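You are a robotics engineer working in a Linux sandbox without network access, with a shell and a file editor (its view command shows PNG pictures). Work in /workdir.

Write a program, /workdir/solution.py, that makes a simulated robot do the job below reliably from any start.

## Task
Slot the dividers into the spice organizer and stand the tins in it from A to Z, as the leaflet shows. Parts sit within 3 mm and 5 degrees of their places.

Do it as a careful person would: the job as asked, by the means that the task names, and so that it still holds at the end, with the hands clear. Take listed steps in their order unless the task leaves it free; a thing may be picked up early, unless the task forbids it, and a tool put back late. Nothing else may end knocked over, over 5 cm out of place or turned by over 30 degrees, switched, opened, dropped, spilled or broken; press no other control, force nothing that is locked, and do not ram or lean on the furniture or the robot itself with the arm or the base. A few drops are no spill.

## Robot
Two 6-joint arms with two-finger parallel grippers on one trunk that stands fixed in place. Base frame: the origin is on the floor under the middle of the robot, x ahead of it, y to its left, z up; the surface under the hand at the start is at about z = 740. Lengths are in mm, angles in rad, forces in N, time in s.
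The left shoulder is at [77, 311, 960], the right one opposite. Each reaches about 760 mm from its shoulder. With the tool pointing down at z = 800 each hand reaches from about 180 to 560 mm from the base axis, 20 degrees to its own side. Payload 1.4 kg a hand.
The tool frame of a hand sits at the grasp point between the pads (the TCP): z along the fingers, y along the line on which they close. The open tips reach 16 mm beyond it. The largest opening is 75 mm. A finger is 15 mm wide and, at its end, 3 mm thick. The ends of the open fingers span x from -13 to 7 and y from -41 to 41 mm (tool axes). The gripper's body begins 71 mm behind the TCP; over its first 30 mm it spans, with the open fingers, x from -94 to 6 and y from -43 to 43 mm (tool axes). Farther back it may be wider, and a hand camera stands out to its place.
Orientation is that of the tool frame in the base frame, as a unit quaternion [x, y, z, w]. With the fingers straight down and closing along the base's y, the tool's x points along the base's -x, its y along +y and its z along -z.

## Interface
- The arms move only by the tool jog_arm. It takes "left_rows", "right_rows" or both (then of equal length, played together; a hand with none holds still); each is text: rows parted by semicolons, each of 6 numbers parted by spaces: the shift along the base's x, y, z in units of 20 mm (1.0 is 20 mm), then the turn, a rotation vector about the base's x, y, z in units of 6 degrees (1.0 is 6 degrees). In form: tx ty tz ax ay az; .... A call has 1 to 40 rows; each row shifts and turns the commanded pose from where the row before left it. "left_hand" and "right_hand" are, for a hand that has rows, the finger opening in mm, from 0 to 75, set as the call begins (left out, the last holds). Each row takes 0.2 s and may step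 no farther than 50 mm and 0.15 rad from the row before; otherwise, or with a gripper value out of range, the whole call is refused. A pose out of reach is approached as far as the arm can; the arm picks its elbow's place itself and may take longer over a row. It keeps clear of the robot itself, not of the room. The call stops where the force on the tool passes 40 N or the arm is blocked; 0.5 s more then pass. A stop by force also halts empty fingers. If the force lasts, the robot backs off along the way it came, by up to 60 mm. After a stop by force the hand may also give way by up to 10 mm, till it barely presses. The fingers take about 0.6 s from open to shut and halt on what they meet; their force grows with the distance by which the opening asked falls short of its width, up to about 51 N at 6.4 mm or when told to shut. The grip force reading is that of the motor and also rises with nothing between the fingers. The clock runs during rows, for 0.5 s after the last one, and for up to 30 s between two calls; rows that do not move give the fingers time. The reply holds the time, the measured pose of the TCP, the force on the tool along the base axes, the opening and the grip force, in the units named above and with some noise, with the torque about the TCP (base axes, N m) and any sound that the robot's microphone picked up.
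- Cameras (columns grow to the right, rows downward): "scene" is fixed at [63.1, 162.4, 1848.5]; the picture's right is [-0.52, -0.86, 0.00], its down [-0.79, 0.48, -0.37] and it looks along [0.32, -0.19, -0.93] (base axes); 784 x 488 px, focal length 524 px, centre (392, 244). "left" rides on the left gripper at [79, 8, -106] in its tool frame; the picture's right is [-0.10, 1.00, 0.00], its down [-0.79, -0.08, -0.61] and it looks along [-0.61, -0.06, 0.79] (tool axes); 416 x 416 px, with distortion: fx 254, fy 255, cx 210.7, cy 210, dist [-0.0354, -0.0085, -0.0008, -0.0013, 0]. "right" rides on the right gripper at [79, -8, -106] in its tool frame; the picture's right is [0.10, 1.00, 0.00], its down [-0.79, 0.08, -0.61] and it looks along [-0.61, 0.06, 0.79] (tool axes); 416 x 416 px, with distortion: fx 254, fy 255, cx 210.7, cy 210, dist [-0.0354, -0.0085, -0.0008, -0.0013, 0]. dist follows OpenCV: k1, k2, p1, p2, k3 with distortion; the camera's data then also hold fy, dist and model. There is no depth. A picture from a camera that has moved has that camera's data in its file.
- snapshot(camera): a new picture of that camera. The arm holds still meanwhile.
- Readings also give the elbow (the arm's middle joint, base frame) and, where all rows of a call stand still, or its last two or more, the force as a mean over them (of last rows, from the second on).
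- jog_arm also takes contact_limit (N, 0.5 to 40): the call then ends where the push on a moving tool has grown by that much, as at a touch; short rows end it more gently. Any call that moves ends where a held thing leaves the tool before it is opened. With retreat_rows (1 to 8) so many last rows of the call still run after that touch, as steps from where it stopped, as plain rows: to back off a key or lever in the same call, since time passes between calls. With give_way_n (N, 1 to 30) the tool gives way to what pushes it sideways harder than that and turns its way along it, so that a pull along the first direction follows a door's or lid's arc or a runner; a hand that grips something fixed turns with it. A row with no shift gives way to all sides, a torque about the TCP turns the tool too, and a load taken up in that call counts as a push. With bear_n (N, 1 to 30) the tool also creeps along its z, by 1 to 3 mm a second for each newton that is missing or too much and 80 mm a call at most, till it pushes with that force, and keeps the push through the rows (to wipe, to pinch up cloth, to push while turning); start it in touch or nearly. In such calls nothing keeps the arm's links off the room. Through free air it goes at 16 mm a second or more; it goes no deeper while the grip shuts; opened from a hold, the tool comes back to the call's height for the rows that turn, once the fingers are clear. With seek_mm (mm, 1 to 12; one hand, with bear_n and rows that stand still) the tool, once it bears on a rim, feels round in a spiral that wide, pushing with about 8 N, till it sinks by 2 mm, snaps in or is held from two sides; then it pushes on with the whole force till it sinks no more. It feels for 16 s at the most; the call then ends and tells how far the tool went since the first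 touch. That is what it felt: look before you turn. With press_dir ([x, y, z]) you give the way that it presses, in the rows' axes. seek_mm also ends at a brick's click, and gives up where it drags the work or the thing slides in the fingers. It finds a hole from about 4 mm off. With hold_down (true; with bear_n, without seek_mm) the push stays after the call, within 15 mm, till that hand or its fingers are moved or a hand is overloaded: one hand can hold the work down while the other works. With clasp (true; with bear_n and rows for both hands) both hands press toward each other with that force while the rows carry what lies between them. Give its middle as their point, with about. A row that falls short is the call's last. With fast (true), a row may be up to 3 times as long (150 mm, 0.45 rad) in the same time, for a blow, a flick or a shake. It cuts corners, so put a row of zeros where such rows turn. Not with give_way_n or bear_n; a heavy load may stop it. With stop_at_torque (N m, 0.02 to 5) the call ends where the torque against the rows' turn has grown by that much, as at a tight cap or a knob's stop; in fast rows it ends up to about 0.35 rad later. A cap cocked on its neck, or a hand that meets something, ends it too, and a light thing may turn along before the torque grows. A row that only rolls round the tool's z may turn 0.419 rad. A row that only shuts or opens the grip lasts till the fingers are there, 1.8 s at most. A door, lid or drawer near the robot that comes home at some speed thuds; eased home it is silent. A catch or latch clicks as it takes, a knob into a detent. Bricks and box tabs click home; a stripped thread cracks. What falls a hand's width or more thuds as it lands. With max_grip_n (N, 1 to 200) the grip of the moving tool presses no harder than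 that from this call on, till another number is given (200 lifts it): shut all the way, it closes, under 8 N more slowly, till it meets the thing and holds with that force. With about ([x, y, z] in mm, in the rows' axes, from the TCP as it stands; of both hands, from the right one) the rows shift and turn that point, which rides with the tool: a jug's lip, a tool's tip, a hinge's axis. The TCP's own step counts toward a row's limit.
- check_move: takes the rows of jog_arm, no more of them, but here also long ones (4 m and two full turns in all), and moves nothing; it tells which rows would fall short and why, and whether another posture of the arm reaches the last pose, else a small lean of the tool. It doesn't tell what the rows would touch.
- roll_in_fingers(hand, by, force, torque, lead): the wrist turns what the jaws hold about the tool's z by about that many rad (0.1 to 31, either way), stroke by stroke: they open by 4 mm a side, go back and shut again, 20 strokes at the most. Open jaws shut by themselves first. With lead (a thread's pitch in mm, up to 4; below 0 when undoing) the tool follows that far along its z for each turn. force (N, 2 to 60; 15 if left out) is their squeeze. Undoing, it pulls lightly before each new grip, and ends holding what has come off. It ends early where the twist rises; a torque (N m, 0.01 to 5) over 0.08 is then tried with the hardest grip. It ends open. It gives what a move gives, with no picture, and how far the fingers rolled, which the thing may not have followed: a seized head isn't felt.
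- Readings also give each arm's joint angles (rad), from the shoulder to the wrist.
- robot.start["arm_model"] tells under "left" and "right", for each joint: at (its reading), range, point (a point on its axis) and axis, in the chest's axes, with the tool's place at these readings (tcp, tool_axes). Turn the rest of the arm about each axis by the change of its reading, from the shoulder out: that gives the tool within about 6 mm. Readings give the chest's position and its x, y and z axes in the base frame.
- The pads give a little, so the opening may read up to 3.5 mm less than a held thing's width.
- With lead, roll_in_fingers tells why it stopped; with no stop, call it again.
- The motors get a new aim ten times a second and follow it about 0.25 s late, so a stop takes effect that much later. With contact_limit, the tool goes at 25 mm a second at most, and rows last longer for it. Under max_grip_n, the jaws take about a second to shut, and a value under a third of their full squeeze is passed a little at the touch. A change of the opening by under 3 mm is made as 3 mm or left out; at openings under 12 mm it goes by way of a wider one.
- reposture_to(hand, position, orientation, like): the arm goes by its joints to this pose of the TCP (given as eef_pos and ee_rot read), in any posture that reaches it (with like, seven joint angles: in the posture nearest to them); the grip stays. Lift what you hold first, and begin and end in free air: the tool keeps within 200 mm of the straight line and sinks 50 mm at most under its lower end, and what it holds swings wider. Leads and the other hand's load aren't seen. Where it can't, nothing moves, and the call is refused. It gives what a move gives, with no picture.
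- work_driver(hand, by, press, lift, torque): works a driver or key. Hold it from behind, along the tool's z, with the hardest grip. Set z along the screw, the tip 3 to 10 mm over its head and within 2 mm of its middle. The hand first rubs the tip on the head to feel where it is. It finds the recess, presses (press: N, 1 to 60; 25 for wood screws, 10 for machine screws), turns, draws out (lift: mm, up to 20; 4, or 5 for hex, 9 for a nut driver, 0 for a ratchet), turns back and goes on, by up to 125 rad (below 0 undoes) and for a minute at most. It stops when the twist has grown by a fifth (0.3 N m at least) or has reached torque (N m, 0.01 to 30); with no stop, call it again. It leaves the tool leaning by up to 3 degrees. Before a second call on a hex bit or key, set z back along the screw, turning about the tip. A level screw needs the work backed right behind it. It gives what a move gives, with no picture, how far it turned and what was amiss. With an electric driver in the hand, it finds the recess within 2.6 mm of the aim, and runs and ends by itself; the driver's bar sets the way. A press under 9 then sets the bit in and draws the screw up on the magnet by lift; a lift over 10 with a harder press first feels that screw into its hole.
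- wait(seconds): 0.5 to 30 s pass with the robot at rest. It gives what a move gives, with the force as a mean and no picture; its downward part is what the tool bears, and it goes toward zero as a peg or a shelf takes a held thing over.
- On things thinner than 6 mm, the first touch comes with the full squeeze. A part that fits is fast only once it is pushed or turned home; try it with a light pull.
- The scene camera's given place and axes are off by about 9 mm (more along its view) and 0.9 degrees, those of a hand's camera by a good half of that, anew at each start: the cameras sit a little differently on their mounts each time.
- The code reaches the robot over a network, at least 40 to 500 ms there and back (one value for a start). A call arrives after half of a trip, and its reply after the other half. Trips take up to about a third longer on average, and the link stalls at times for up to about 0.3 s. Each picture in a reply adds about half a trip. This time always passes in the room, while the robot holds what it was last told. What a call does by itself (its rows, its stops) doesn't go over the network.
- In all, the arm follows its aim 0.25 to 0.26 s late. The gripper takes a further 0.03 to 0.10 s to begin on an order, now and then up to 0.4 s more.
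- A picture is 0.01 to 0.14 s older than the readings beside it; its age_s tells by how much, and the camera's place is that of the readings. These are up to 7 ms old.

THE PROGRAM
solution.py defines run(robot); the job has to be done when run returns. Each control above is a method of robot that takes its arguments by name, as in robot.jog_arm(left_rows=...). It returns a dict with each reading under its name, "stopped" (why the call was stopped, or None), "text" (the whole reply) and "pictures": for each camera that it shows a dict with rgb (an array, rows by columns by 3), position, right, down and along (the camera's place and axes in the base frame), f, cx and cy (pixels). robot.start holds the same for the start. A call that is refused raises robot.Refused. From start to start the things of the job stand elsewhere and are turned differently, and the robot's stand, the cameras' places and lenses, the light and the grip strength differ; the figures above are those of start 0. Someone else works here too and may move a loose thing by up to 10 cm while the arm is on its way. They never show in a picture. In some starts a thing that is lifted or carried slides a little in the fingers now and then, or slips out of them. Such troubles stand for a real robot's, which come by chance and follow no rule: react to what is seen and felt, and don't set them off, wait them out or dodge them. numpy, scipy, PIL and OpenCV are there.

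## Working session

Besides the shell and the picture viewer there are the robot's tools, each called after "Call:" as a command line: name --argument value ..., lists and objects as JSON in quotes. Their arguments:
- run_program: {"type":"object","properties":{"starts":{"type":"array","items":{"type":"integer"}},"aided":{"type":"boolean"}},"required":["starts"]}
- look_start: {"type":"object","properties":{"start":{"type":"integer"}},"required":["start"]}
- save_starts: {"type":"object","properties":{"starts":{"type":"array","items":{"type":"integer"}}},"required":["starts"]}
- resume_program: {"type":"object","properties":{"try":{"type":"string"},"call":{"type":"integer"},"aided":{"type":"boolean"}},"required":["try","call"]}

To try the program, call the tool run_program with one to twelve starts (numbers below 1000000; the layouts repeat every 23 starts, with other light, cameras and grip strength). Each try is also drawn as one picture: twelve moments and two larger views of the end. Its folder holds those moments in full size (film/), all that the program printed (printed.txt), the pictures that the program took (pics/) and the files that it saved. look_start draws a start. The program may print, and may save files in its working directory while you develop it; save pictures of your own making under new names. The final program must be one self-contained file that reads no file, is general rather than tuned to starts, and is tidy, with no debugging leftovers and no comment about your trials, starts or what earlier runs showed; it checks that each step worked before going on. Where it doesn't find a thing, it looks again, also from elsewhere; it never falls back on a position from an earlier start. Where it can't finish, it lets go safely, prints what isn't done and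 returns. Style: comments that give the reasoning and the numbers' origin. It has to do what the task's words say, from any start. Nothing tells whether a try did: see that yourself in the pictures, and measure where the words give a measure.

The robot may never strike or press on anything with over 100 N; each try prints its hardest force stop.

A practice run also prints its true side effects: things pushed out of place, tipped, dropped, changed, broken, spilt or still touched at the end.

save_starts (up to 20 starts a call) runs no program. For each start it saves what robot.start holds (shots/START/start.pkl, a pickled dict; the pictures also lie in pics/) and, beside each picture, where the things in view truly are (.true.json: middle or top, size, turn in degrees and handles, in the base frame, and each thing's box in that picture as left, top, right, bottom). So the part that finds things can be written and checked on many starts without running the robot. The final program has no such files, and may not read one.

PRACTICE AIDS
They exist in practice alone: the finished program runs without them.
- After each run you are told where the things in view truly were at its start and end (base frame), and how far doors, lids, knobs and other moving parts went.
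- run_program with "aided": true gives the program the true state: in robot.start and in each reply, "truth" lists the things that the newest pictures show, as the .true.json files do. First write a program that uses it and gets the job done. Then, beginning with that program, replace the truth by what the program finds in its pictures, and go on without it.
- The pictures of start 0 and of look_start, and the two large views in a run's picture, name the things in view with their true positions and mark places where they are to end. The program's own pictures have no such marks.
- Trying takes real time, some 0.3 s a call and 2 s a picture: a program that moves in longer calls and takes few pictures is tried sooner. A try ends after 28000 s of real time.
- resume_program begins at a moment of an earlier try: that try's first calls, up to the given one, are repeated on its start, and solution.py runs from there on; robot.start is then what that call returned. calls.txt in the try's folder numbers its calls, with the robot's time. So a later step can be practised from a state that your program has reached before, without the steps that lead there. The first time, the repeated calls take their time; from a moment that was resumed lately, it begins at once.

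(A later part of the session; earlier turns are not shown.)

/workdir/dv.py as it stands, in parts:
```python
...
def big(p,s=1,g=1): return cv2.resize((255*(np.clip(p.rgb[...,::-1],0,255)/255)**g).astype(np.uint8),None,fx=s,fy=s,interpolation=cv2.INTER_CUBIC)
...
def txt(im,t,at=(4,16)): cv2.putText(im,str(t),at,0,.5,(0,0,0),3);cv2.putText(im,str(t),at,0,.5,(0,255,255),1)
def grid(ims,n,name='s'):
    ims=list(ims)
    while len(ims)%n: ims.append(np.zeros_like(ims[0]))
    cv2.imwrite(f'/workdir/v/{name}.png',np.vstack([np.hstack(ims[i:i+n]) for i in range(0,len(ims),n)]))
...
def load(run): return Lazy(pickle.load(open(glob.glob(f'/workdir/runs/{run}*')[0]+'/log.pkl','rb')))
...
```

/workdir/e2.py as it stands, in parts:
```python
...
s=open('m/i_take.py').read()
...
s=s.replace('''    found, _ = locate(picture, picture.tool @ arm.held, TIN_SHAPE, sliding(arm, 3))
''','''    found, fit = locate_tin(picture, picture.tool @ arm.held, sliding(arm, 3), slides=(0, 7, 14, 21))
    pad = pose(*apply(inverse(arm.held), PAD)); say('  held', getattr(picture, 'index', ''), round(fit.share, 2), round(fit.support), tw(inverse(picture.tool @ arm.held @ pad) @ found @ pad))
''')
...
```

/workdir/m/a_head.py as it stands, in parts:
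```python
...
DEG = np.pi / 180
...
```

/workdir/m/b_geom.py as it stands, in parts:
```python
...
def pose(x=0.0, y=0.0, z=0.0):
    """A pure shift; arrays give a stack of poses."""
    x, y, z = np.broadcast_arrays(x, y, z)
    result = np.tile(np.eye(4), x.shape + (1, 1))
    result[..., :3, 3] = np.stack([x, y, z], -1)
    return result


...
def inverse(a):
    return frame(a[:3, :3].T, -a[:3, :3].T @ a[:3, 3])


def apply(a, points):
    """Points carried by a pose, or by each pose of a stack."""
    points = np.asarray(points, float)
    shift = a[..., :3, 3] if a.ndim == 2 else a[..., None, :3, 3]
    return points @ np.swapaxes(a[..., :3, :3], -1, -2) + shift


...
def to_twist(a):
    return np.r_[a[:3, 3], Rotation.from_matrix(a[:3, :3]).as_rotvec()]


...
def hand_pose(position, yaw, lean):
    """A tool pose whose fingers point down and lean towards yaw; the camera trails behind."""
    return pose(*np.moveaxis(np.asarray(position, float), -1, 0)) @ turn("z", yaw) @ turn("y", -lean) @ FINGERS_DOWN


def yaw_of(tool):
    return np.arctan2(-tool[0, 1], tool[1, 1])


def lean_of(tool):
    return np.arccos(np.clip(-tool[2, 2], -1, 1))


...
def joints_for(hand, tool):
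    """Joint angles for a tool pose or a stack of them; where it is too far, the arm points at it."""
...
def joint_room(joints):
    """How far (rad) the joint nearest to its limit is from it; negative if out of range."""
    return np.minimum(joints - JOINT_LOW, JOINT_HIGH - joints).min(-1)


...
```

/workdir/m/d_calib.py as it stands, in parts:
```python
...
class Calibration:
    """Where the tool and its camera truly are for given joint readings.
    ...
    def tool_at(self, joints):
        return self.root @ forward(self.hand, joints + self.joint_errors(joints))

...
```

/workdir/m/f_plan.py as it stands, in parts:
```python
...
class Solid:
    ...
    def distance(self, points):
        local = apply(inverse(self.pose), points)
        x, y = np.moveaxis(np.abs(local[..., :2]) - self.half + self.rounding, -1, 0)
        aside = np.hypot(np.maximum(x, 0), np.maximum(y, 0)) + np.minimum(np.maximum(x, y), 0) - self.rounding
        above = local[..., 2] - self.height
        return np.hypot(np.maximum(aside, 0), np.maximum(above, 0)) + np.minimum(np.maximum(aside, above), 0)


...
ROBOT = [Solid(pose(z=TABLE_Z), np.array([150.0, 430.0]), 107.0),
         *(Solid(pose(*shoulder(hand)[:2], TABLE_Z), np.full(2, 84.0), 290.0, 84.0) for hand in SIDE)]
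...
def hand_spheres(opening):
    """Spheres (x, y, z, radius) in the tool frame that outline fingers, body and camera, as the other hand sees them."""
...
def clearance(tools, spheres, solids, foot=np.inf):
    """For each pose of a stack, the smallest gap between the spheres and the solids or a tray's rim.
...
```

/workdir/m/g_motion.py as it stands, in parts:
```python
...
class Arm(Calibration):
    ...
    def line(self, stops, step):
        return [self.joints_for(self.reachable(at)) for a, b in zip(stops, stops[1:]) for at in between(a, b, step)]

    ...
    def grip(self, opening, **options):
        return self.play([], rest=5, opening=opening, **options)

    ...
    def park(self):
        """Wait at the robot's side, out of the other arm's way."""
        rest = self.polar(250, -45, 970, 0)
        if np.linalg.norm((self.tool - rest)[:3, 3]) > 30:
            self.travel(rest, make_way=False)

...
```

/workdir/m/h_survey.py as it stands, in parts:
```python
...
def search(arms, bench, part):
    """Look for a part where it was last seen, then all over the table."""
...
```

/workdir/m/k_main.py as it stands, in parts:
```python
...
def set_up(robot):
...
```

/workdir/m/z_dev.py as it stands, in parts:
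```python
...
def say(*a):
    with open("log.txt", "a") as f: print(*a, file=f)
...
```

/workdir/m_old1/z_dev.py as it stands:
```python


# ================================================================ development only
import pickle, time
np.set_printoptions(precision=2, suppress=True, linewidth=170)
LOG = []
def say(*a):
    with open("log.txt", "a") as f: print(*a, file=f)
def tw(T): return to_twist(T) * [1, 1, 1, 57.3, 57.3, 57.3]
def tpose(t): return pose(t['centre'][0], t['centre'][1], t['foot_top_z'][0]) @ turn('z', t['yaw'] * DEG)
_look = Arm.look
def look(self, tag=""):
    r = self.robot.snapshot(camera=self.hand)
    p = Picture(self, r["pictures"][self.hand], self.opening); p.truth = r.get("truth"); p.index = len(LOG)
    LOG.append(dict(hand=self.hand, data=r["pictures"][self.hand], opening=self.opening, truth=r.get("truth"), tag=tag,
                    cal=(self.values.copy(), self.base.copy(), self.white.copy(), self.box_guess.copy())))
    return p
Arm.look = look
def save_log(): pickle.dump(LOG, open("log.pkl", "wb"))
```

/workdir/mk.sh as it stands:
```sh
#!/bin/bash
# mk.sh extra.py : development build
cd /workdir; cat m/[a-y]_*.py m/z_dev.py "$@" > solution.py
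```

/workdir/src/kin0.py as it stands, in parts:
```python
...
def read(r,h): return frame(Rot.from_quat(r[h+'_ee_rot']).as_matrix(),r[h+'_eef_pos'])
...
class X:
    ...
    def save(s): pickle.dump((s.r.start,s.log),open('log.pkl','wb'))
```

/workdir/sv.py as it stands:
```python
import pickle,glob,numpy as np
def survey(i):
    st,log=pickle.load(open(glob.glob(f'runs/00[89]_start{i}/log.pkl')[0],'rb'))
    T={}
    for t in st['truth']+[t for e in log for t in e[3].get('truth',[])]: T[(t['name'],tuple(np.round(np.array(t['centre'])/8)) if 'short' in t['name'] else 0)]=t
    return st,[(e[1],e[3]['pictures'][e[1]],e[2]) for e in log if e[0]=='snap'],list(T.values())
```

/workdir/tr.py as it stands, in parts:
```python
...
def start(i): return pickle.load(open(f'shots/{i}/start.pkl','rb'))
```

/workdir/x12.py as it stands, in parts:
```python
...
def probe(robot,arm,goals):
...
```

```bash
cd /workdir && awk '/PLAN nutmeg/{f=1} f' runs/045_start47/log.txt | grep -E "PLAN|TROUBLE|!!|SEEN (nut|bas)|INSPECT (nut|bas)|RESULT (nut|bas)|CHECK|LYING|entry" | sed 's/  */ /g' | cut -c1-150 | head -60; cat > t77.py <<'E'
from dv import *
L=load(sys.argv[1]);ks=eval(sys.argv[2]);ims=[]
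for k in ks:
    p=L[k];im=big(p,1);txt(im,f'{k} {p.tag}');ims.append(im)
    print(k,[(t['name'],t['centre'],t.get('foot_top_z')) for t in p.truth if sys.argv[3] in t['name']])
grid(ims,4)
E
python t77.py 045_start47 '(105,106,107,108)' basil
```

```text
PLAN nutmeg tin right lean 30 x 0.0 cost 2.4 True [ 418.22 -628.57]
 SEEN nutmeg tin [ 418.39 -628.72 741.33] vote 0.83 other 0.01 0
 entry [17.57 6.72 8. ]
TROUBLE the nutmeg tin caught on the edge of its cell
PLAN nutmeg tin right lean 30 x 0.0 cost 3.3 True [ 417.38 -627.74]
 entry [12.12 7.68 2.84]
PLAN nutmeg tin left lean 25 x 0.0 cost 7.0 True [445.19 -38.31]
TROUBLE the nutmeg tin does not stand in its cell
 LYING [ 430.12 -160.14 807.92] 0.32 0.53 [0.06 0.02]
 LYING [ 428.61 -206.07 809.22] 0.25 0.53 [0.01 0.03]
 LYING [509.98 -50.12 808.26] 0.79 0.19 [0.01 0.01]
 LYING [479.2 -72.19 808.09] 0.3 0.04 [0. 0.]
 LYING [ 681.72 -276.59 762.17] 0.26 0.32 [0.01 0.01]
 LYING [ 413.36 -262.28 810.88] 0.4 0.4 [0.07 0.01]
PLAN nutmeg tin right lean 65 x 0.0 cost 6.7 True [ 422.55 -288.9 ]
TROUBLE the fingers missed the nutmeg tin
 LYING [ 434.2 -144.22 808.97] 0.71 0.51 [0.05 0.02]
 LYING [ 428.26 -203.38 806.62] 0.46 0.57 [0.02 0.02]
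 LYING [469.14 -65.27 809.78] 0.26 0.0 [0.14 0.13]
 SEEN basil tin [448.42 -35.6 741.51] vote 0.11 other 0.0 42
 LYING [ 471.14 -261.93 808.47] 0.48 0.23 [0.25 0.06]
TROUBLE neither arm can bring the nutmeg tin to its place
TROUBLE neither arm can bring the nutmeg tin to its place
TROUBLE neither arm can bring the nutmeg tin to its place
TROUBLE neither arm can bring the nutmeg tin to its place
TROUBLE neither arm can bring the nutmeg tin to its place
TROUBLE neither arm can bring the nutmeg tin to its place
TROUBLE neither arm can bring the nutmeg tin to its place
TROUBLE neither arm can bring the nutmeg tin to its place
TROUBLE GIVEN UP nutmeg tin
CHECKPOINT 573 oregano tin pic 200 t 1450
PLAN oregano tin left lean 30 x 0.0 cost 2.4 True [560.04 344.1 ]
 entry [-0.62 1.13 0.17]
PLAN oregano tin right lean 5 x 0.0 cost 3.4 True [442.29 -95.37]
CHECKPOINT 591 pepper tin pic 204 t 1499
PLAN pepper tin left lean 40 x 0.0 cost 3.5 True [589.55 209.98]
 entry [-0.88 0.13 0.52]
PLAN pepper tin right lean 35 x 0.0 cost 3.7 True [ 440.17 -151.17]
CHECKPOINT 623 sumac tin pic 211 t 1580
PLAN sumac tin left lean 50 x 0.0 cost 4.7 True [462.72 350.99]
 entry [ 0.43 -1.17 -0.42]
PLAN sumac tin right lean 15 x 0.0 cost 4.3 True [ 438.96 -207.67]
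CHECKPOINT 648 turmeric tin pic 216 t 1649
PLAN turmeric tin right lean 20 x 0.0 cost 2.4 True [309.16 120.04]
 entry [ 1.72 0.72 -0.36]
CHECKPOINT 665 inspect pic 220 t 1689
CHECKPOINT 675 basil tin pic 224 t 1728
PLAN basil tin right lean 35 x 0.0 cost 7.8 True [448.42 -35.6 ]
 SEEN basil tin [449.61 -33.04 750.16] vote 0.39 other 0.0 3
 entry [33.55 1.26 26.24]
TROUBLE the basil tin caught on the edge of its cell
PLAN basil tin right lean 40 x 0.0 cost 4.2 True [451.2 -31.89]
 entry [-10.08 8.96 7.16]
TROUBLE the basil tin caught on the edge of its cell
PLAN basil tin right lean 40 x 0.0 cost 7.4 True [451.2 -31.89]
 entry [-7.62 14.56 5.17]
!! stop 703 stopped in row 2 (right hand): the force on the tool passed its limit at 43 N (the readings are from after the stop); the commanded pose i
!! stop 705 stopped in row 3 (right hand): the force on the tool passed its limit at 42 N (the readings are from after the stop); the commanded pose i
!! stop 707 stopped in row 6 (right hand): the force on the tool passed its limit at 41 N (the readings are from after the stop); the commanded pose i
PLAN basil tin left lean 30 x 0.0 cost 5.7 True [498.98 -37.11]
105 [('basil tin', [441.0, -47.0, 800.0], [760.0, 840.0])]
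106 [('basil tin', [441.0, -47.0, 800.0], [760.0, 840.0])]
107 [('basil tin', [441.0, -47.0, 800.0], [760.0, 840.0])]
108 [('basil tin', [441.0, -47.0, 800.0], [760.0, 840.0])]
```

View /workdir/v/s.png

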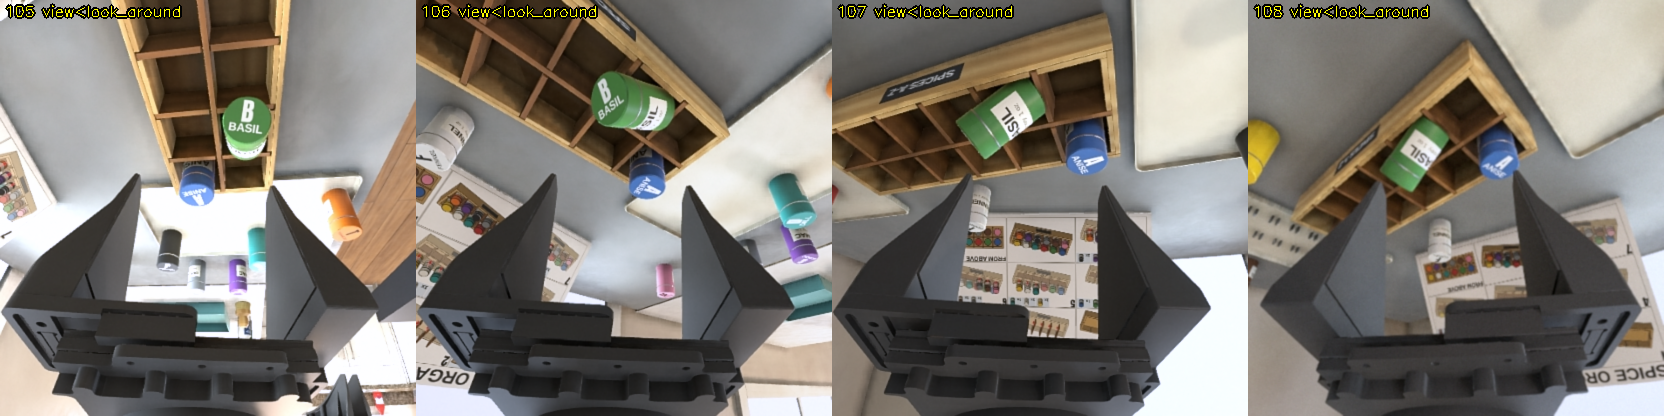

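```bash
cd /workdir && grep -E "cal |^CAL|TROUBLE|!!|ginger|CHECKPOINT.*insp|PLAN mace|SEEN mace|LYING" runs/045_start53/log.txt | sed 's/  */ /g' | cut -c1-150 | head -60
```

```text
 cal 0 [0.54 0.19 0.5 0.18 0.35] 8 [ 0.03 -2.26 0.91 -1.83 -0.72 0.86]
 cal 1 [0.54 0.19 0.5 0.18 0.35] 8 [ 0.03 -2.26 0.91 -1.83 -0.72 0.86]
 cal 2 [0.54 0.19 0.5 0.18 0.35] 8 [ 0.03 -2.26 0.9 -1.83 -0.72 0.86]
 cal 3 [0.54 0.19 0.5 0.18 0.35] 8 [ 0.03 -2.25 0.91 -1.83 -0.72 0.86]
 cal 4 [0.54 0.2 0.5 0.19 0.35] 8 [ 0.03 -2.27 0.93 -1.86 -0.73 0.84]
TROUBLE ROUND the left hand's pictures of the organizer do not agree
 cal 0 [0.55 0.41 0.5 0.2 0.42] 8 [ 0.03 -1.97 0.93 -2. -0.77 0.76]
 cal 1 [0.55 0.41 0.5 0.2 0.42] 8 [ 0.03 -1.97 0.93 -2. -0.77 0.76]
 cal 2 [0.55 0.41 0.5 0.2 0.42] 8 [ 0.03 -1.97 0.92 -1.99 -0.77 0.77]
 cal 3 [0.55 0.41 0.5 0.2 0.42] 8 [ 0.03 -1.98 0.95 -2.03 -0.77 0.77]
 cal 4 [0.55 0.41 0.5 0.2 0.42] 8 [ 0.03 -1.98 0.93 -2. -0.77 0.76]
CAL left [0.45 0.59 0.48 0.53 0.38 0.47 0.47 0.52] [ 0.03 -1.97 0.93 -2. -0.77 0.76] 1.3
 cal 0 [0.56 0.47 0.54 0.56 0.53] 10 [ 0.07 -1.8 0.58 -0.58 -0.88 -2.39]
CAL right [0.58 0.48 0.55 0.58 0.54 0.51 0.56 0.64 0.68 0.56] [ 0.07 -1.8 0.58 -0.58 -0.88 -2.39] 0.0
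 SEEN mace tin [ 303.95 -166.95 743.55] vote 0.48 other 0.01 
 SEEN ginger tin [447.16 331.91 742.04] vote 0.39 other 0.01 
 SEEN ginger tin [456.08 342.67 743.22] vote 0.05 other 0.02 14
TROUBLE the dill tin is not where it was
CHECKPOINT 372 ginger tin pic 137 t 767
PLAN ginger tin left lean 10 x 0.0 cost 8.0 (array([285., 80.]), np.False_) [453.06 343.59]
 SEEN ginger tin [446. 330.59 738.66] vote 0.67 other 0.02 15
PLAN ginger tin right lean 10 x 0.0 cost 1.9 True [284.75 79.24]
 SEEN ginger tin [284.99 84.81 747.58] vote 0.77 other 0.02 6
RESULT ginger tin 0 [ 0.45 -0.14]
PLAN mace tin right lean 10 x 0.0 cost 1.9 True [ 303.26 -168.38]
 SEEN mace tin [ 305.47 -165.18 742.67] vote 0.54 other 0.01 4
!! at call 417 z [415.27 -76.18 908.61] the mace tin slipped out of the fingers | stopped in row 7 (right hand): the held thing left the tool; the com
TROUBLE the mace tin slipped out of the fingers
 LYING [313.26 -62.48 761.69] 0.97 0.96 [0.23 0.01]
PLAN mace tin right lean 60 x 0.0 cost 7.1 True [347.11 -72.8 ]
!! stop 430 out of reach
!! stop 431 out of reach
!! stop 432 out of reach
!! stop 434 out of reach
!! stop 435 out of reach
!! stop 437 out of reach
!! stop 438 out of reach
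PLAN mace tin left lean 40 x 0.0 cost 3.6 True [435.48 -56.77]
CHECKPOINT 577 inspect pic 185 t 1214
INSPECT ginger tin [-1.63 -2.22] was [ 0.45 -0.14] 1 [[0.0, 0.0]]
CHECKPOINT 588 ginger tin pic 189 t 1252
PLAN ginger tin right lean 10 x 0.0 cost 4.2 True [ 480.06 -332.14]
RESULT ginger tin 0 [-1.63 -2.22]
RESULT ginger tin 1 [-2.19 0.13]
RESULT ginger tin 2 [-0.31 -0.86]
CHECKPOINT 609 inspect pic 194 t 1285
INSPECT ginger tin [1.53 0.05] was [-0.31 -0.86] 2 [[-0.0, 0.1], [0.0, -0.1]]
CHECKPOINT 631 inspect pic 201 t 1342
INSPECT ginger tin [1.82 0.6 ] was [1.53 0.05] 2 [[-0.9, -0.7], [0.0, 0.1]]
```

```bash
cd /workdir && awk '/PLAN pepper/{f=1} f' runs/045_start61/log.txt | grep -E "PLAN|TROUBLE|!!|SEEN|LYING|CHECK" | sed 's/  */ /g' | cut -c1-130 | head -30; grep -B3 -A3 "way of the dill" runs/045_start61/log.txt | sed 's/  */ /g' | cut -c1-130; echo; grep -B2 -A2 -E "TROUBLE|!!" runs/045_start56/log.txt | sed 's/  */ /g' | cut -c1-130; echo; grep -B3 -A2 -E "TROUBLE|!!" runs/045_start58/log.txt | sed 's/  */ /g' | cut -c1-130
```

```text
PLAN pepper tin left lean 30 x 0.0 cost 3.0 True [582.34 426.49]
 SEEN pepper tin [582.64 427.39 737.87] vote 0.67 other 0.01 1
!! at call 501 z [575.46 166.72 904.26] the pepper tin slipped out of the fingers | stopped in row 12 (left hand): the held thing 
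TROUBLE the pepper tin slipped out of the fingers
 LYING [590.31 541.77 761.34] 0.89 0.08 [0.01 0.01]
 LYING [877.38 179.05 765.68] 0.73 0.08 [0.01 0. ]
 LYING [650.41 235.32 758.64] 0.73 0.54 [0.19 0.02]
PLAN pepper tin left lean 125 x 0.0 cost 22.8 (array([342.5 , -99.69]), np.True_) [616.61 233.55]
TROUBLE something stands in the way of the pepper tin
PLAN pepper tin left lean 125 x 0.0 cost 21.1 (array([327.5 , -54.69]), np.True_) [617.09 234.14]
TROUBLE something stands in the way of the pepper tin
PLAN pepper tin left lean 125 x 0.0 cost 22.9 (array([342.5 , -99.69]), np.True_) [617.09 234.14]
TROUBLE something stands in the way of the pepper tin
PLAN pepper tin left lean 125 x 0.0 cost 24.2 (array([312.5 , -9.69]), np.True_) [617.09 234.14]
TROUBLE something stands in the way of the pepper tin
PLAN pepper tin left lean 125 x 0.0 cost 18.0 (array([282.5 , 230.31]), np.True_) [617.09 234.14]
 SEEN turmeric tin [255.73 -53.07 742. ] vote 0.57 other 0.0 14
TROUBLE something stands in the way of the pepper tin
PLAN pepper tin left lean 125 x 0.0 cost 26.9 (array([327.5 , -54.69]), np.True_) [617.09 234.14]
TROUBLE something stands in the way of the pepper tin
PLAN pepper tin left lean 125 x 0.0 cost 28.3 (array([ 325., -130.]), np.True_) [617.09 234.14]
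TROUBLE something stands in the way of the pepper tin
PLAN pepper tin left lean 125 x 0.0 cost 28.4 (array([342.5 , -99.69]), np.True_) [617.09 234.14]
TROUBLE something stands in the way of the pepper tin
PLAN pepper tin left lean 125 x 0.0 cost 29.0 (array([310., -85.]), np.True_) [617.09 234.14]
TROUBLE something stands in the way of the pepper tin
PLAN pepper tin left lean 125 x 0.0 cost 30.2 (array([312.5 , -9.69]), np.True_) [617.09 234.14]
 SEEN turmeric tin [255.32 -67.37 741.72] vote 0.25 other 0.0 14
TROUBLE something stands in the way of the pepper tin
PLAN pepper tin left lean 125 x 0.0 cost 23.0 (array([282.5 , 230.31]), np.True_) [617.09 234.14]
PLAN dill tin left lean 30 x 0.0 cost 2.3 True [459.16 268.19]
 SEEN dill tin [451.95 259.3 742.93] vote 0.83 other 0.0 11
 SEEN mace tin [487.38 301.22 742.98] vote 0.69 other 0.01 71
TROUBLE something stands in the way of the dill tin
PLAN dill tin left lean 30 x 0.0 cost 2.4 True [451.95 259.3 ]
 SEEN dill tin [452.29 259.21 743.51] vote 0.74 other 0.0 0
 sight 118 0.47 56 [ 0.08 -0.13 0.15]

CHECKPOINT 54 short divider pic 26 t 128
PLAN short divider right lean 5 x 0.0 cost 2.4 True [ 204.15 -374.84]
!! stop 55 out of reach
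TROUBLE the right arm was stopped on its way: out of reach
PLAN short divider right lean 0 x 0.0 cost 3.3 True [ 204.15 -374.84]
TROUBLE there is no free way for the right arm
PLAN short divider right lean 25 x 0.0 cost 7.0 True [ 204.15 -374.84]
 fit DividerShape 26 0.75 123 [-1.07 -2.05 0.26 -0.28 0.03 0.74]
 filled 0.9818181818181818
!! stop 64 out of reach
 fit DividerShape 27 0.52 63 [-0.72 -0.07 1.18 0.03 -0.03 0.18]
 filled 0.9671574679287998

 SEEN basil tin [386.87 357.72 740.87] vote 0.88 other 0.02 4
 sight 116 0.38 43 [-3.06 -1.17 1.72]
 sight 117 0.06 6 [ 4.27 -2. -0.34]
TROUBLE the basil tin is not where it was
 SEEN basil tin [384.96 360.39 741.77] vote 0.77 other 0.02 6
 SEEN ginger tin [283.43 57.02 741.93] vote 0.41 other 0.01 12
--
 held 139 0.47 43 [-1.07 -0.13 0.79 0.02 -1.97 0. ]
 fit BoxShape 139 0.52 273 [-0.77 -0.27 0.46 -0.47 -0.56 -0.17]
 entry [ 0.27 -0.72 -0.61]
!! stop 379 stopped in row 3 (right hand): the force on the tool passed its limit at 49 N (the readings are from after the stop) (
!! stop 380 stopped in row 3 (right hand): the force on the tool passed its limit at 48 N (the readings are from after the stop) (
!! stop 381 out of reach
!! stop 382 out of reach
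!! stop 383 out of reach
!! stop 384 out of reach
 down [-6.05 0.98 20.47]
PLAN fennel tin right lean 0 x 0.0 cost 2.9 True [ 307.8 -123.02]
--
 at grasp [-1.83 -1.29 -0.43 0.02 0.04 -0.15]
 held 154 0.52 40 [ 0.02 -0.27 -0.59 -0.22 -1.56 -0. ]
 fit BoxShape 154 0.27 13 [ 2.34 3.11 -0.28 0.19 -0.11 -0.16]
TROUBLE the organizer is not where it was
 fit BoxShape 155 0.51 184 [ 3.62 -4.82 2.5 0.19 0.02 -0.86]
PLAN mace tin left lean 65 x 0.0 cost 10.6 True [665.42 320.48]
 held 156 0.5 38 [ 0.09 -0.01 0.02 -0.02 0.13 0. ]
 fit BoxShape 156 0.27 10 [ 2.76 2.64 -0.91 0.13 -0.19 -0.19]
TROUBLE the organizer is not where it was
 fit BoxShape 157 0.53 181 [ 3.76 -4.77 1.44 0.31 -0.2 -0.88]
PLAN mace tin left lean 65 x 0.0 cost 11.8 (array([ 270., -265.]), np.False_) [665.42 320.48]
```

```bash
cd /workdir && grep -H "at call.*slipped" runs/0[2-4]*/log.txt | sed 's/  */ /g' | cut -c1-140; ls runs | grep -cE '^0(3|4)'; grep -E "^#(379|380|381) " runs/045_start58/moves.txt | cut -c1-900;  grep -E "^#(430|431) " runs/045_start53/moves.txt | cut -c1-700; grep -E "^#(55|64) " runs/045_start56/moves.txt | cut -c1-700
```

```text
runs/030_start0/log.txt:!! at call 420 z [ 243.42 -172.78 966.36] the short divider slipped out of the fingers | stopped in row 9 (right han
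runs/031_start0/log.txt:!! at call 422 z [ 405.29 -278.54 884.55] the anise tin slipped out of the fingers | stopped in row 6 (right hand): 
runs/044_start9/log.txt:!! at call 560 z [485.95 171.6 884.91] the turmeric tin slipped out of the fingers | stopped in row 7 (left hand): t
runs/045_start47/log.txt:!! at call 268 z [486.3 -40.55 903.19] the basil tin slipped out of the fingers | stopped in row 8 (right hand): th
runs/045_start53/log.txt:!! at call 417 z [415.27 -76.18 908.61] the mace tin slipped out of the fingers | stopped in row 7 (right hand): th
runs/045_start61/log.txt:!! at call 501 z [575.46 166.72 904.26] the pepper tin slipped out of the fingers | stopped in row 12 (left hand): 
40
#379 767 r stand_in 5  lag [-1.7  2.4 25.2] 1.2 F [1.4 1.  5.6] w 38.3 stopped in row 3 (right hand): the force on the tool passed its limit at 49 N (the readings are from after the stop) (hand on the robot's body); the commanded pose is now the measured one stops so far: 1, the hardest at 49 N | stopped in row 3 (right hand): the force on the tool passed its limit at 49 N (the readings are from after the stop) (hand on the robot's body); the commanded pose is now the measured one
#380 768 r stand_in 5  lag [-5.4  2.2 21.9] 2.7 F [2.2 0.6 4.8] w 38.3 stopped in row 3 (right hand): the force on the tool passed its limit at 48 N (the readings are from after the stop) (hand on the robot's body); the commanded pose is now the measured one stops so far: 2, the hardest at 49 N | stopped in row 3 (right hand): the force on the tool passed its limit at 48 N (the readings are from after the stop) (hand on the robot's body); the commanded pose is now the measured one
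#381 769 r stand_in 4  lag [-6.1  1.  21.6] 2.9 F [-0.2 -1.5  0.1] w 38.3 out of reach right hand out of reach, approached as far as the arm can: row 1 (row 1: the arm would meet the robot's body; short by 5.0 mm and 0.017 rad) | stops so far: 2, the hardest at 49 N
#430 900 r approach 4  lag [ 0.8 -0.5 16.2] 0.4 F [ 0.3  2.6 -1.2] w 56.0 out of reach right hand out of reach, approached as far as the arm can: row 3 (row 3: the arm would meet the robot's body; short by 3.0 mm and 0.0 rad)
#431 901 r approach 7  lag [ 0.7 -0.2 51.3] 0.3 F [-1.1 -0.2  0. ] w 56.0 out of reach right hand out of reach, approached as far as the arm can: row 1 (row 1: the arm would meet the robot's body; short by 7.0 mm and 0.0 rad)
#55 146 r travel 19  lag [0.3 1.5 4.3] 0.8 F [ 0.  -0.3  0.8] w 19.8 out of reach right hand out of reach, approached as far as the arm can: row 19 (row 19: the arm would meet the robot's body; short by 5.0 mm and 0.0 rad)
#64 160 r approach 5  lag [ 0.8  0.7 15. ] 0.2 F [-1.  -0.4  0.3] w 19.8 out of reach right hand out of reach, approached as far as the arm can: row 4 (row 4: the arm would meet the robot's body; short by 8.0 mm and 0.0 rad)
```

```bash
cd /workdir && grep -E "PLAN fennel" runs/045_start58/log.txt; cat > t78.py <<'E'
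from dv import *
def info(run,ns):
    C=pickle.load(open(f'runs/{run}/calls.pkl','rb'));M=open(f'runs/{run}/moves.txt').read().splitlines()
    st=pickle.load(open(sorted(glob.glob(f'runs/{run}/cp*.pkl'),key=lambda f:int(f.split('cp')[-1][:-4]))[-1],'rb'))
    for (hand,want,got,F,_,touch,rest),m in zip(C,M):
        if int(m.split()[0][1:]) in ns:
            d=st['arms'][hand=='right'];c=Calibration(hand);c.values,c.base=d['values'],d['base']
            S=hand_spheres(40)
            for tag,R in (('got',got),('want',want)):
                T=c.tool_at(joints_for(hand,R));o=[]
                for X in (T,inverse(c.base)@T,R):
                    P=apply(X,S[:,:3]);g=np.array([s.distance(P)-S[:,3] for s in ROBOT]);i,k=np.unravel_index(g.argmin(),g.shape);o.append(f'{g.min():.0f} s{i} k{k} {P[k].round()}')
                print(m[:22],tag,T[:3,3].round(),round(yaw_of(T)/DEG),round(lean_of(T)/DEG),' | '.join(o))
info('045_start58',(379,381));info('045_start53',(430,431,438));info('045_start56',(55,64));info('044_start6',(435,))
E
python t78.py; ls start0 shots 2>/dev/null | head; python - <<'E'
import pickle,glob
f=glob.glob('/workdir/shots/*/start.pkl')[0];s=pickle.load(open(f,'rb'));print(s.keys())
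E
```

```text
PLAN fennel tin right lean 40 x 0.0 cost 4.0 True [ 644.62 -369.75]
PLAN fennel tin right lean 0 x 0.0 cost 2.9 True [ 307.8  -123.02]
#379 767 r stand_in 5  got [ 297. -126.  834.] 28 42 12 s0 k0 [ 169. -185.  864.] | 16 s0 k0 [ 175. -186.  864.] | 16 s0 k0 [ 176. -191.  863.]
#379 767 r stand_in 5  want [ 299. -129.  810.] 27 42 5 s0 k0 [ 169. -185.  839.] | 11 s0 k0 [ 175. -186.  839.] | 12 s0 k0 [ 176. -191.  836.]
#381 769 r stand_in 4  got [ 293. -128.  831.] 28 40 10 s0 k0 [ 166. -188.  865.] | 14 s0 k0 [ 172. -189.  865.] | 14 s0 k0 [ 173. -193.  863.]
#381 769 r stand_in 4  want [ 299. -129.  810.] 27 42 5 s0 k0 [ 169. -185.  839.] | 11 s0 k0 [ 175. -186.  839.] | 12 s0 k0 [ 176. -191.  836.]
#430 900 r approach 4  got [293. -55. 821.] 161 30 11 s0 k7 [176. -51. 855.] | 9 s0 k7 [174. -51. 855.] | 9 s0 k7 [174. -50. 854.]
#430 900 r approach 4  want [292. -54. 805.] 161 30 9 s0 k7 [175. -51. 839.] | 7 s0 k7 [173. -51. 839.] | 7 s0 k7 [173. -50. 837.]
#431 901 r approach 7  got [292. -55. 821.] 161 30 11 s0 k7 [175. -51. 855.] | 9 s0 k7 [173. -51. 855.] | 9 s0 k7 [174. -51. 853.]
#431 901 r approach 7  want [292. -54. 770.] 161 30 5 s0 k3 [190. -19. 869.] | 4 s0 k3 [187. -19. 869.] | 3 s0 k3 [188. -17. 866.]
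#438 909 r approach 4  got [298. -53. 773.] 161 30 13 s0 k3 [196. -18. 873.] | 11 s0 k3 [194. -17. 873.] | 10 s0 k3 [195. -15. 870.]
#438 909 r approach 4  want [296. -53. 769.] 161 30 9 s0 k3 [194. -18. 868.] | 7 s0 k3 [192. -17. 868.] | 6 s0 k3 [193. -15. 865.]
#55 146 r travel 19  l got [ 204. -370.  859.] -89 4 31 s2 k11 [ 169. -372.  945.] | 28 s0 k61 [ 177. -369.  855.] | 33 s0 k49 [ 182. -386.  857.]
#55 146 r travel 19  l want [ 204. -371.  855.] -90 5 30 s0 k61 [ 180. -366.  851.] | 27 s0 k61 [ 177. -370.  851.] | 32 s0 k49 [ 181. -387.  853.]
#64 160 r approach 5   got [ 207. -370.  788.] -89 25 14 s0 k221 [ 164. -342.  837.] | 11 s0 k205 [ 161. -348.  831.] | 14 s0 k197 [ 164. -387.  849.]
#64 160 r approach 5   want [ 206. -371.  773.] -89 25 6 s0 k11 [ 171. -343.  854.] | 3 s0 k11 [ 168. -346.  854.] | 6 s0 k11 [ 172. -343.  852.]
#435 954 r approach 5  got [218.  45. 813.] 97 20 31 s0 k204 [179.  17. 859.] | 25 s0 k168 [174.  40. 854.] | 25 s0 k128 [174.  71. 853.]
#435 954 r approach 5  want [219.  45. 804.] 97 20 28 s0 k180 [176.  60. 859.] | 23 s0 k184 [172.  40. 851.] | 22 s0 k160 [169.  77. 858.]
shots:
0
1
10
11
12
13
14
15
16
dict_keys(['stopped', 'text', 'clock', 'left_eef_pos', 'left_ee_rot', 'left_force', 'left_moment', 'left_gripper_width', 'left_finger_force', 'left_joint angles', 'left_elbow', 'right_eef_pos', 'right_ee_rot', 'right_force', 'right_moment', 'right_gripper_width', 'right_finger_force', 'right_joint angles', 'right_elbow', 'chest position', 'chest axes', 'pictures', 'arm_model'])
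```

```bash
cd /workdir && cat > x15.py <<'E'
import re
def main(robot):
    arms, bench = set_up(robot); rng = np.random.default_rng(1); out = []
    for a in arms: a.park()
    for it in range(900):
        arm = arms[it % 2]
        if it in (0, 1): arm.grip(50)
        if it in (450, 451): arm.grip(16)
        for _ in range(500):
            T = hand_pose([rng.uniform(190, 330), rng.uniform(-560, 560), rng.uniform(765, 900)], rng.uniform(-np.pi, np.pi), rng.uniform(0, 60) * DEG * rng.uniform() ** .5)
            d = np.array([-1, 0, 0.]) if rng.uniform() < .6 else np.array([0, 0, -1.])
            P = pose(*np.outer(d, np.arange(-13, 14) * 3.)) @ T
            if joint_room(arm.joints_for(P)).min() < 0.1: continue
            g = clearance(P, hand_spheres(50), ROBOT, -1e3)
            if g[0] > 35 and g[-1] < 8 and P[-1][2, 3] > 750: break
        else: continue
        cmds = [arm.command] + list(P)
        rows = [np.r_[(b[:3, 3] - a[:3, 3]) / 20, to_twist(b @ inverse(a))[3:] / (6 * DEG)] for a, b in zip(cmds, cmds[1:])]
        try: r = robot.check_move(**{arm.hand + '_rows': "; ".join(" ".join(f"{v:.5f}" for v in row) for row in rows)})
        except robot.Refused as e: say('refused', e); continue
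        out.append((arm.hand, arm.opening, P, r['text']))
        if it < 4: say(r['text'][:700], list(r.keys()))
    pickle.dump(out, open('probe.pkl', 'wb'))
E
./mk.sh x15.py
```

```text
(no output)
```

Call:
run_program --starts '[58]' --aided true

```text
start 58: the program ran to its end; ended at 137 s after 906 calls; force stops 0; side effects: none; picture: runs/046_start58/film.png
truly, at the start (base frame, mm): spice organizer middle [388.0, -160.0, 764.0], turned 139.0 degrees; short divider middle [249.0, -430.0, 764.0], turned -90.0 degrees; short divider middle [285.0, -430.0, 764.0], turned -90.0 degrees; short divider middle [321.0, -430.0, 764.0], turned -90.0 degrees; short divider middle [357.0, -430.0, 764.0], turned -90.0 degrees; short divider middle [393.0, -430.0, 764.0], turned -90.0 degrees; long divider middle [391.0, -538.0, 764.0], turned 0.0 degrees; anise tin middle [491.0, 200.0, 779.0], turned -160.0 degrees; basil tin middle [391.0, 353.0, 775.0], turned -92.0 degrees; chili tin middle [464.0, -397.0, 779.0], turned -82.0 degrees; dill tin middle [385.0, 139.0, 779.0], turned 98.0 degrees; fennel tin middle [651.0, -372.0, 775.0], turned 145.0 degrees; ginger tin middle [290.0, 44.0, 775.0], turned 103.0 degrees; mace tin middle [670.0, 312.0, 775.0], turned 51.0 degrees; nutmeg tin middle [536.0, -472.0, 779.0], turned 29.0 degrees; oregano tin middle [555.0, 353.0, 775.0], turned -137.0 degrees
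truly, at the end (base frame, mm): spice organizer middle [388.0, -160.0, 764.0], turned 139.0 degrees; short divider middle [249.0, -430.0, 764.0], turned -90.0 degrees; short divider middle [285.0, -430.0, 764.0], turned -90.0 degrees; short divider middle [321.0, -430.0, 764.0], turned -90.0 degrees; short divider middle [357.0, -430.0, 764.0], turned -90.0 degrees; short divider middle [393.0, -430.0, 764.0], turned -90.0 degrees; long divider middle [391.0, -538.0, 764.0], turned 0.0 degrees; anise tin middle [491.0, 200.0, 779.0], turned -160.0 degrees; basil tin middle [391.0, 353.0, 775.0], turned -92.0 degrees; chili tin middle [464.0, -397.0, 779.0], turned -82.0 degrees; dill tin middle [385.0, 139.0, 779.0], turned 98.0 degrees; fennel tin middle [651.0, -372.0, 775.0], turned 145.0 degrees; ginger tin middle [290.0, 44.0, 775.0], turned 103.0 degrees; mace tin middle [670.0, 312.0, 775.0], turned 51.0 degrees; nutmeg tin middle [536.0, -472.0, 779.0], turned 29.0 degrees; oregano tin middle [555.0, 353.0, 775.0], turned -137.0 degrees
```

```bash
cd /workdir; head -c 2200 runs/046_start58/log.txt
```

```text
every row is in reach ['stopped', 'text', 'every row is in reach', 'truth', 'pictures']
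right hand would fall short: row 19, 20, 21, 22, 23, 24, 25, 26, 27 (row 19: the arm would meet the robot's body; short by 4.0 mm and 0.0 rad; no clear posture reaches the last pose from here) ['stopped', 'text', 'right hand would fall short', 'truth', 'pictures']
every row is in reach ['stopped', 'text', 'every row is in reach', 'truth', 'pictures']
right hand would fall short: row 19, 20, 21, 22, 23, 24, 25, 26, 27 (row 19: the arm would meet the robot's body; short by 4.0 mm and 0.0 rad; no clear posture reaches the last pose from here; it does with the tool turned by [-0.105, 0.227, -0.105] rad about the base axes) ['stopped', 'text', 'right hand would fall short', 'truth', 'pictures']
```

```bash
cd /workdir && cat > t79.py <<'E'
from dv import *
import re
D=pickle.load(open('runs/046_start58/probe.pkl','rb'));B=[];free=[]
for hand,op,P,t in D:
    m=re.search(r'row (\d+): ([^;]*); short by ([\d.]+)',t)
    if not m: free.append((hand,op,P[-1]));continue
    k=int(m[1])-1
    if 'body' not in m[2]: print(m[2]);continue
    d=(P[1]-P[0])[:3,3]/3
    B.append((hand,op,pose(*-d*min(float(m[3]),3))@P[k],k,d,float(m[3])))
pickle.dump((B,free),open('/tmp/B.pkl','wb'))
print(len(D),len(B),len(free),np.bincount([b[3] for b in B]),np.percentile([b[5] for b in B],[5,50,95]))
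R=[]
for hand,op,T,k,d,s in B:
    S=hand_spheres(op);Pp=apply(T,S[:,:3]);g=np.array([s.distance(Pp)-S[:,3] for s in ROBOT]);i,j=np.unravel_index(g.argmin(),g.shape)
    R.append((g.min(),i,j,*T[:3,3],yaw_of(T)/DEG,lean_of(T)/DEG,d[2],k,op,hand=='left'))
R=np.array(R);print(np.percentile(R[:,0],[0,10,25,50,75,90,100]))
print(np.percentile([clearance(T,hand_spheres(op),ROBOT,-1e3) for h,op,T in free],[0,10,25,50,75,90,100]))
from PIL import Image,ImageDraw
im=Image.new('RGB',(1500,700),'white');dr=ImageDraw.Draw(im)
for r in R:
    c=(255,0,0) if r[0]>20 else (255,150,0) if r[0]>10 else (0,160,0) if r[0]>0 else (0,0,255)
    for x,y in ((250+r[4]*.4,650-(r[0]+20)*9),(750+r[6]*1.3,650-(r[0]+20)*9),(1050+r[7]*7,650-(r[0]+20)*9)): dr.ellipse((x-2,y-2,x+2,y+2),fill=c)
for v in range(-20,51,10): dr.line((0,650-(v+20)*9,1500,650-(v+20)*9),fill='gray');dr.text((0,650-(v+20)*9),str(v),fill='black')
im.save('v/s.png')
E
python t79.py
```

```text
joint 6 at its end (1 is at the shoulder)
joint 6 at its end (1 is at the shoulder)
joint 6 at its end (1 is at the shoulder)
joint 6 at its end (1 is at the shoulder)
joint 6 at its end (1 is at the shoulder)
joint 6 at its end (1 is at the shoulder)
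joint 6 at its end (1 is at the shoulder)
joint 6 at its end (1 is at the shoulder)
joint 6 at its end (1 is at the shoulder)
joint 6 at its end (1 is at the shoulder)
joint 6 at its end (1 is at the shoulder)
joint 6 at its end (1 is at the shoulder)
joint 6 at its end (1 is at the shoulder)
joint 6 at its end (1 is at the shoulder)
joint 6 at its end (1 is at the shoulder)
joint 6 at its end (1 is at the shoulder)
joint 6 at its end (1 is at the shoulder)
joint 6 at its end (1 is at the shoulder)
joint 6 at its end (1 is at the shoulder)
joint 6 at its end (1 is at the shoulder)
joint 6 at its end (1 is at the shoulder)
joint 6 at its end (1 is at the shoulder)
joint 6 at its end (1 is at the shoulder)
joint 6 at its end (1 is at the shoulder)
joint 6 at its end (1 is at the shoulder)
joint 6 at its end (1 is at the shoulder)
joint 6 at its end (1 is at the shoulder)
joint 6 at its end (1 is at the shoulder)
joint 6 at its end (1 is at the shoulder)
joint 6 at its end (1 is at the shoulder)
joint 6 at its end (1 is at the shoulder)
joint 6 at its end (1 is at the shoulder)
joint 6 at its end (1 is at the shoulder)
joint 6 at its end (1 is at the shoulder)
joint 6 at its end (1 is at the shoulder)
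joint 6 at its end (1 is at the shoulder)
joint 6 at its end (1 is at the shoulder)
joint 6 at its end (1 is at the shoulder)
joint 6 at its end (1 is at the shoulder)
joint 6 at its end (1 is at the shoulder)
joint 6 at its end (1 is at the shoulder)
joint 6 at its end (1 is at the shoulder)
joint 6 at its end (1 is at the shoulder)
joint 6 at its end (1 is at the shoulder)
joint 6 at its end (1 is at the shoulder)
joint 6 at its end (1 is at the shoulder)
joint 6 at its end (1 is at the shoulder)
joint 6 at its end (1 is at the shoulder)
joint 6 at its end (1 is at the shoulder)
joint 6 at its end (1 is at the shoulder)
joint 6 at its end (1 is at the shoulder)
joint 6 at its end (1 is at the shoulder)
joint 6 at its end (1 is at the shoulder)
joint 6 at its end (1 is at the shoulder)
joint 6 at its end (1 is at the shoulder)
joint 6 at its end (1 is at the shoulder)
joint 6 at its end (1 is at the shoulder)
joint 6 at its end (1 is at the shoulder)
joint 6 at its end (1 is at the shoulder)
joint 6 at its end (1 is at the shoulder)
joint 6 at its end (1 is at the shoulder)
joint 6 at its end (1 is at the shoulder)
joint 6 at its end (1 is at the shoulder)
joint 6 at its end (1 is at the shoulder)
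joint 6 at its end (1 is at the shoulder)
900 591 244 [11  0  0  0  0  1  1  3  3  9 14 13 17 28 30 36 18 47 27 47 42 49 38 56 34 35 32] [3. 4. 6.]
[-38.71   1.08   7.58  13.98  15.94  17.76  70.2 ]
[-37.11 -21.45 -11.59  -0.62   5.92  14.29  23.14]
```

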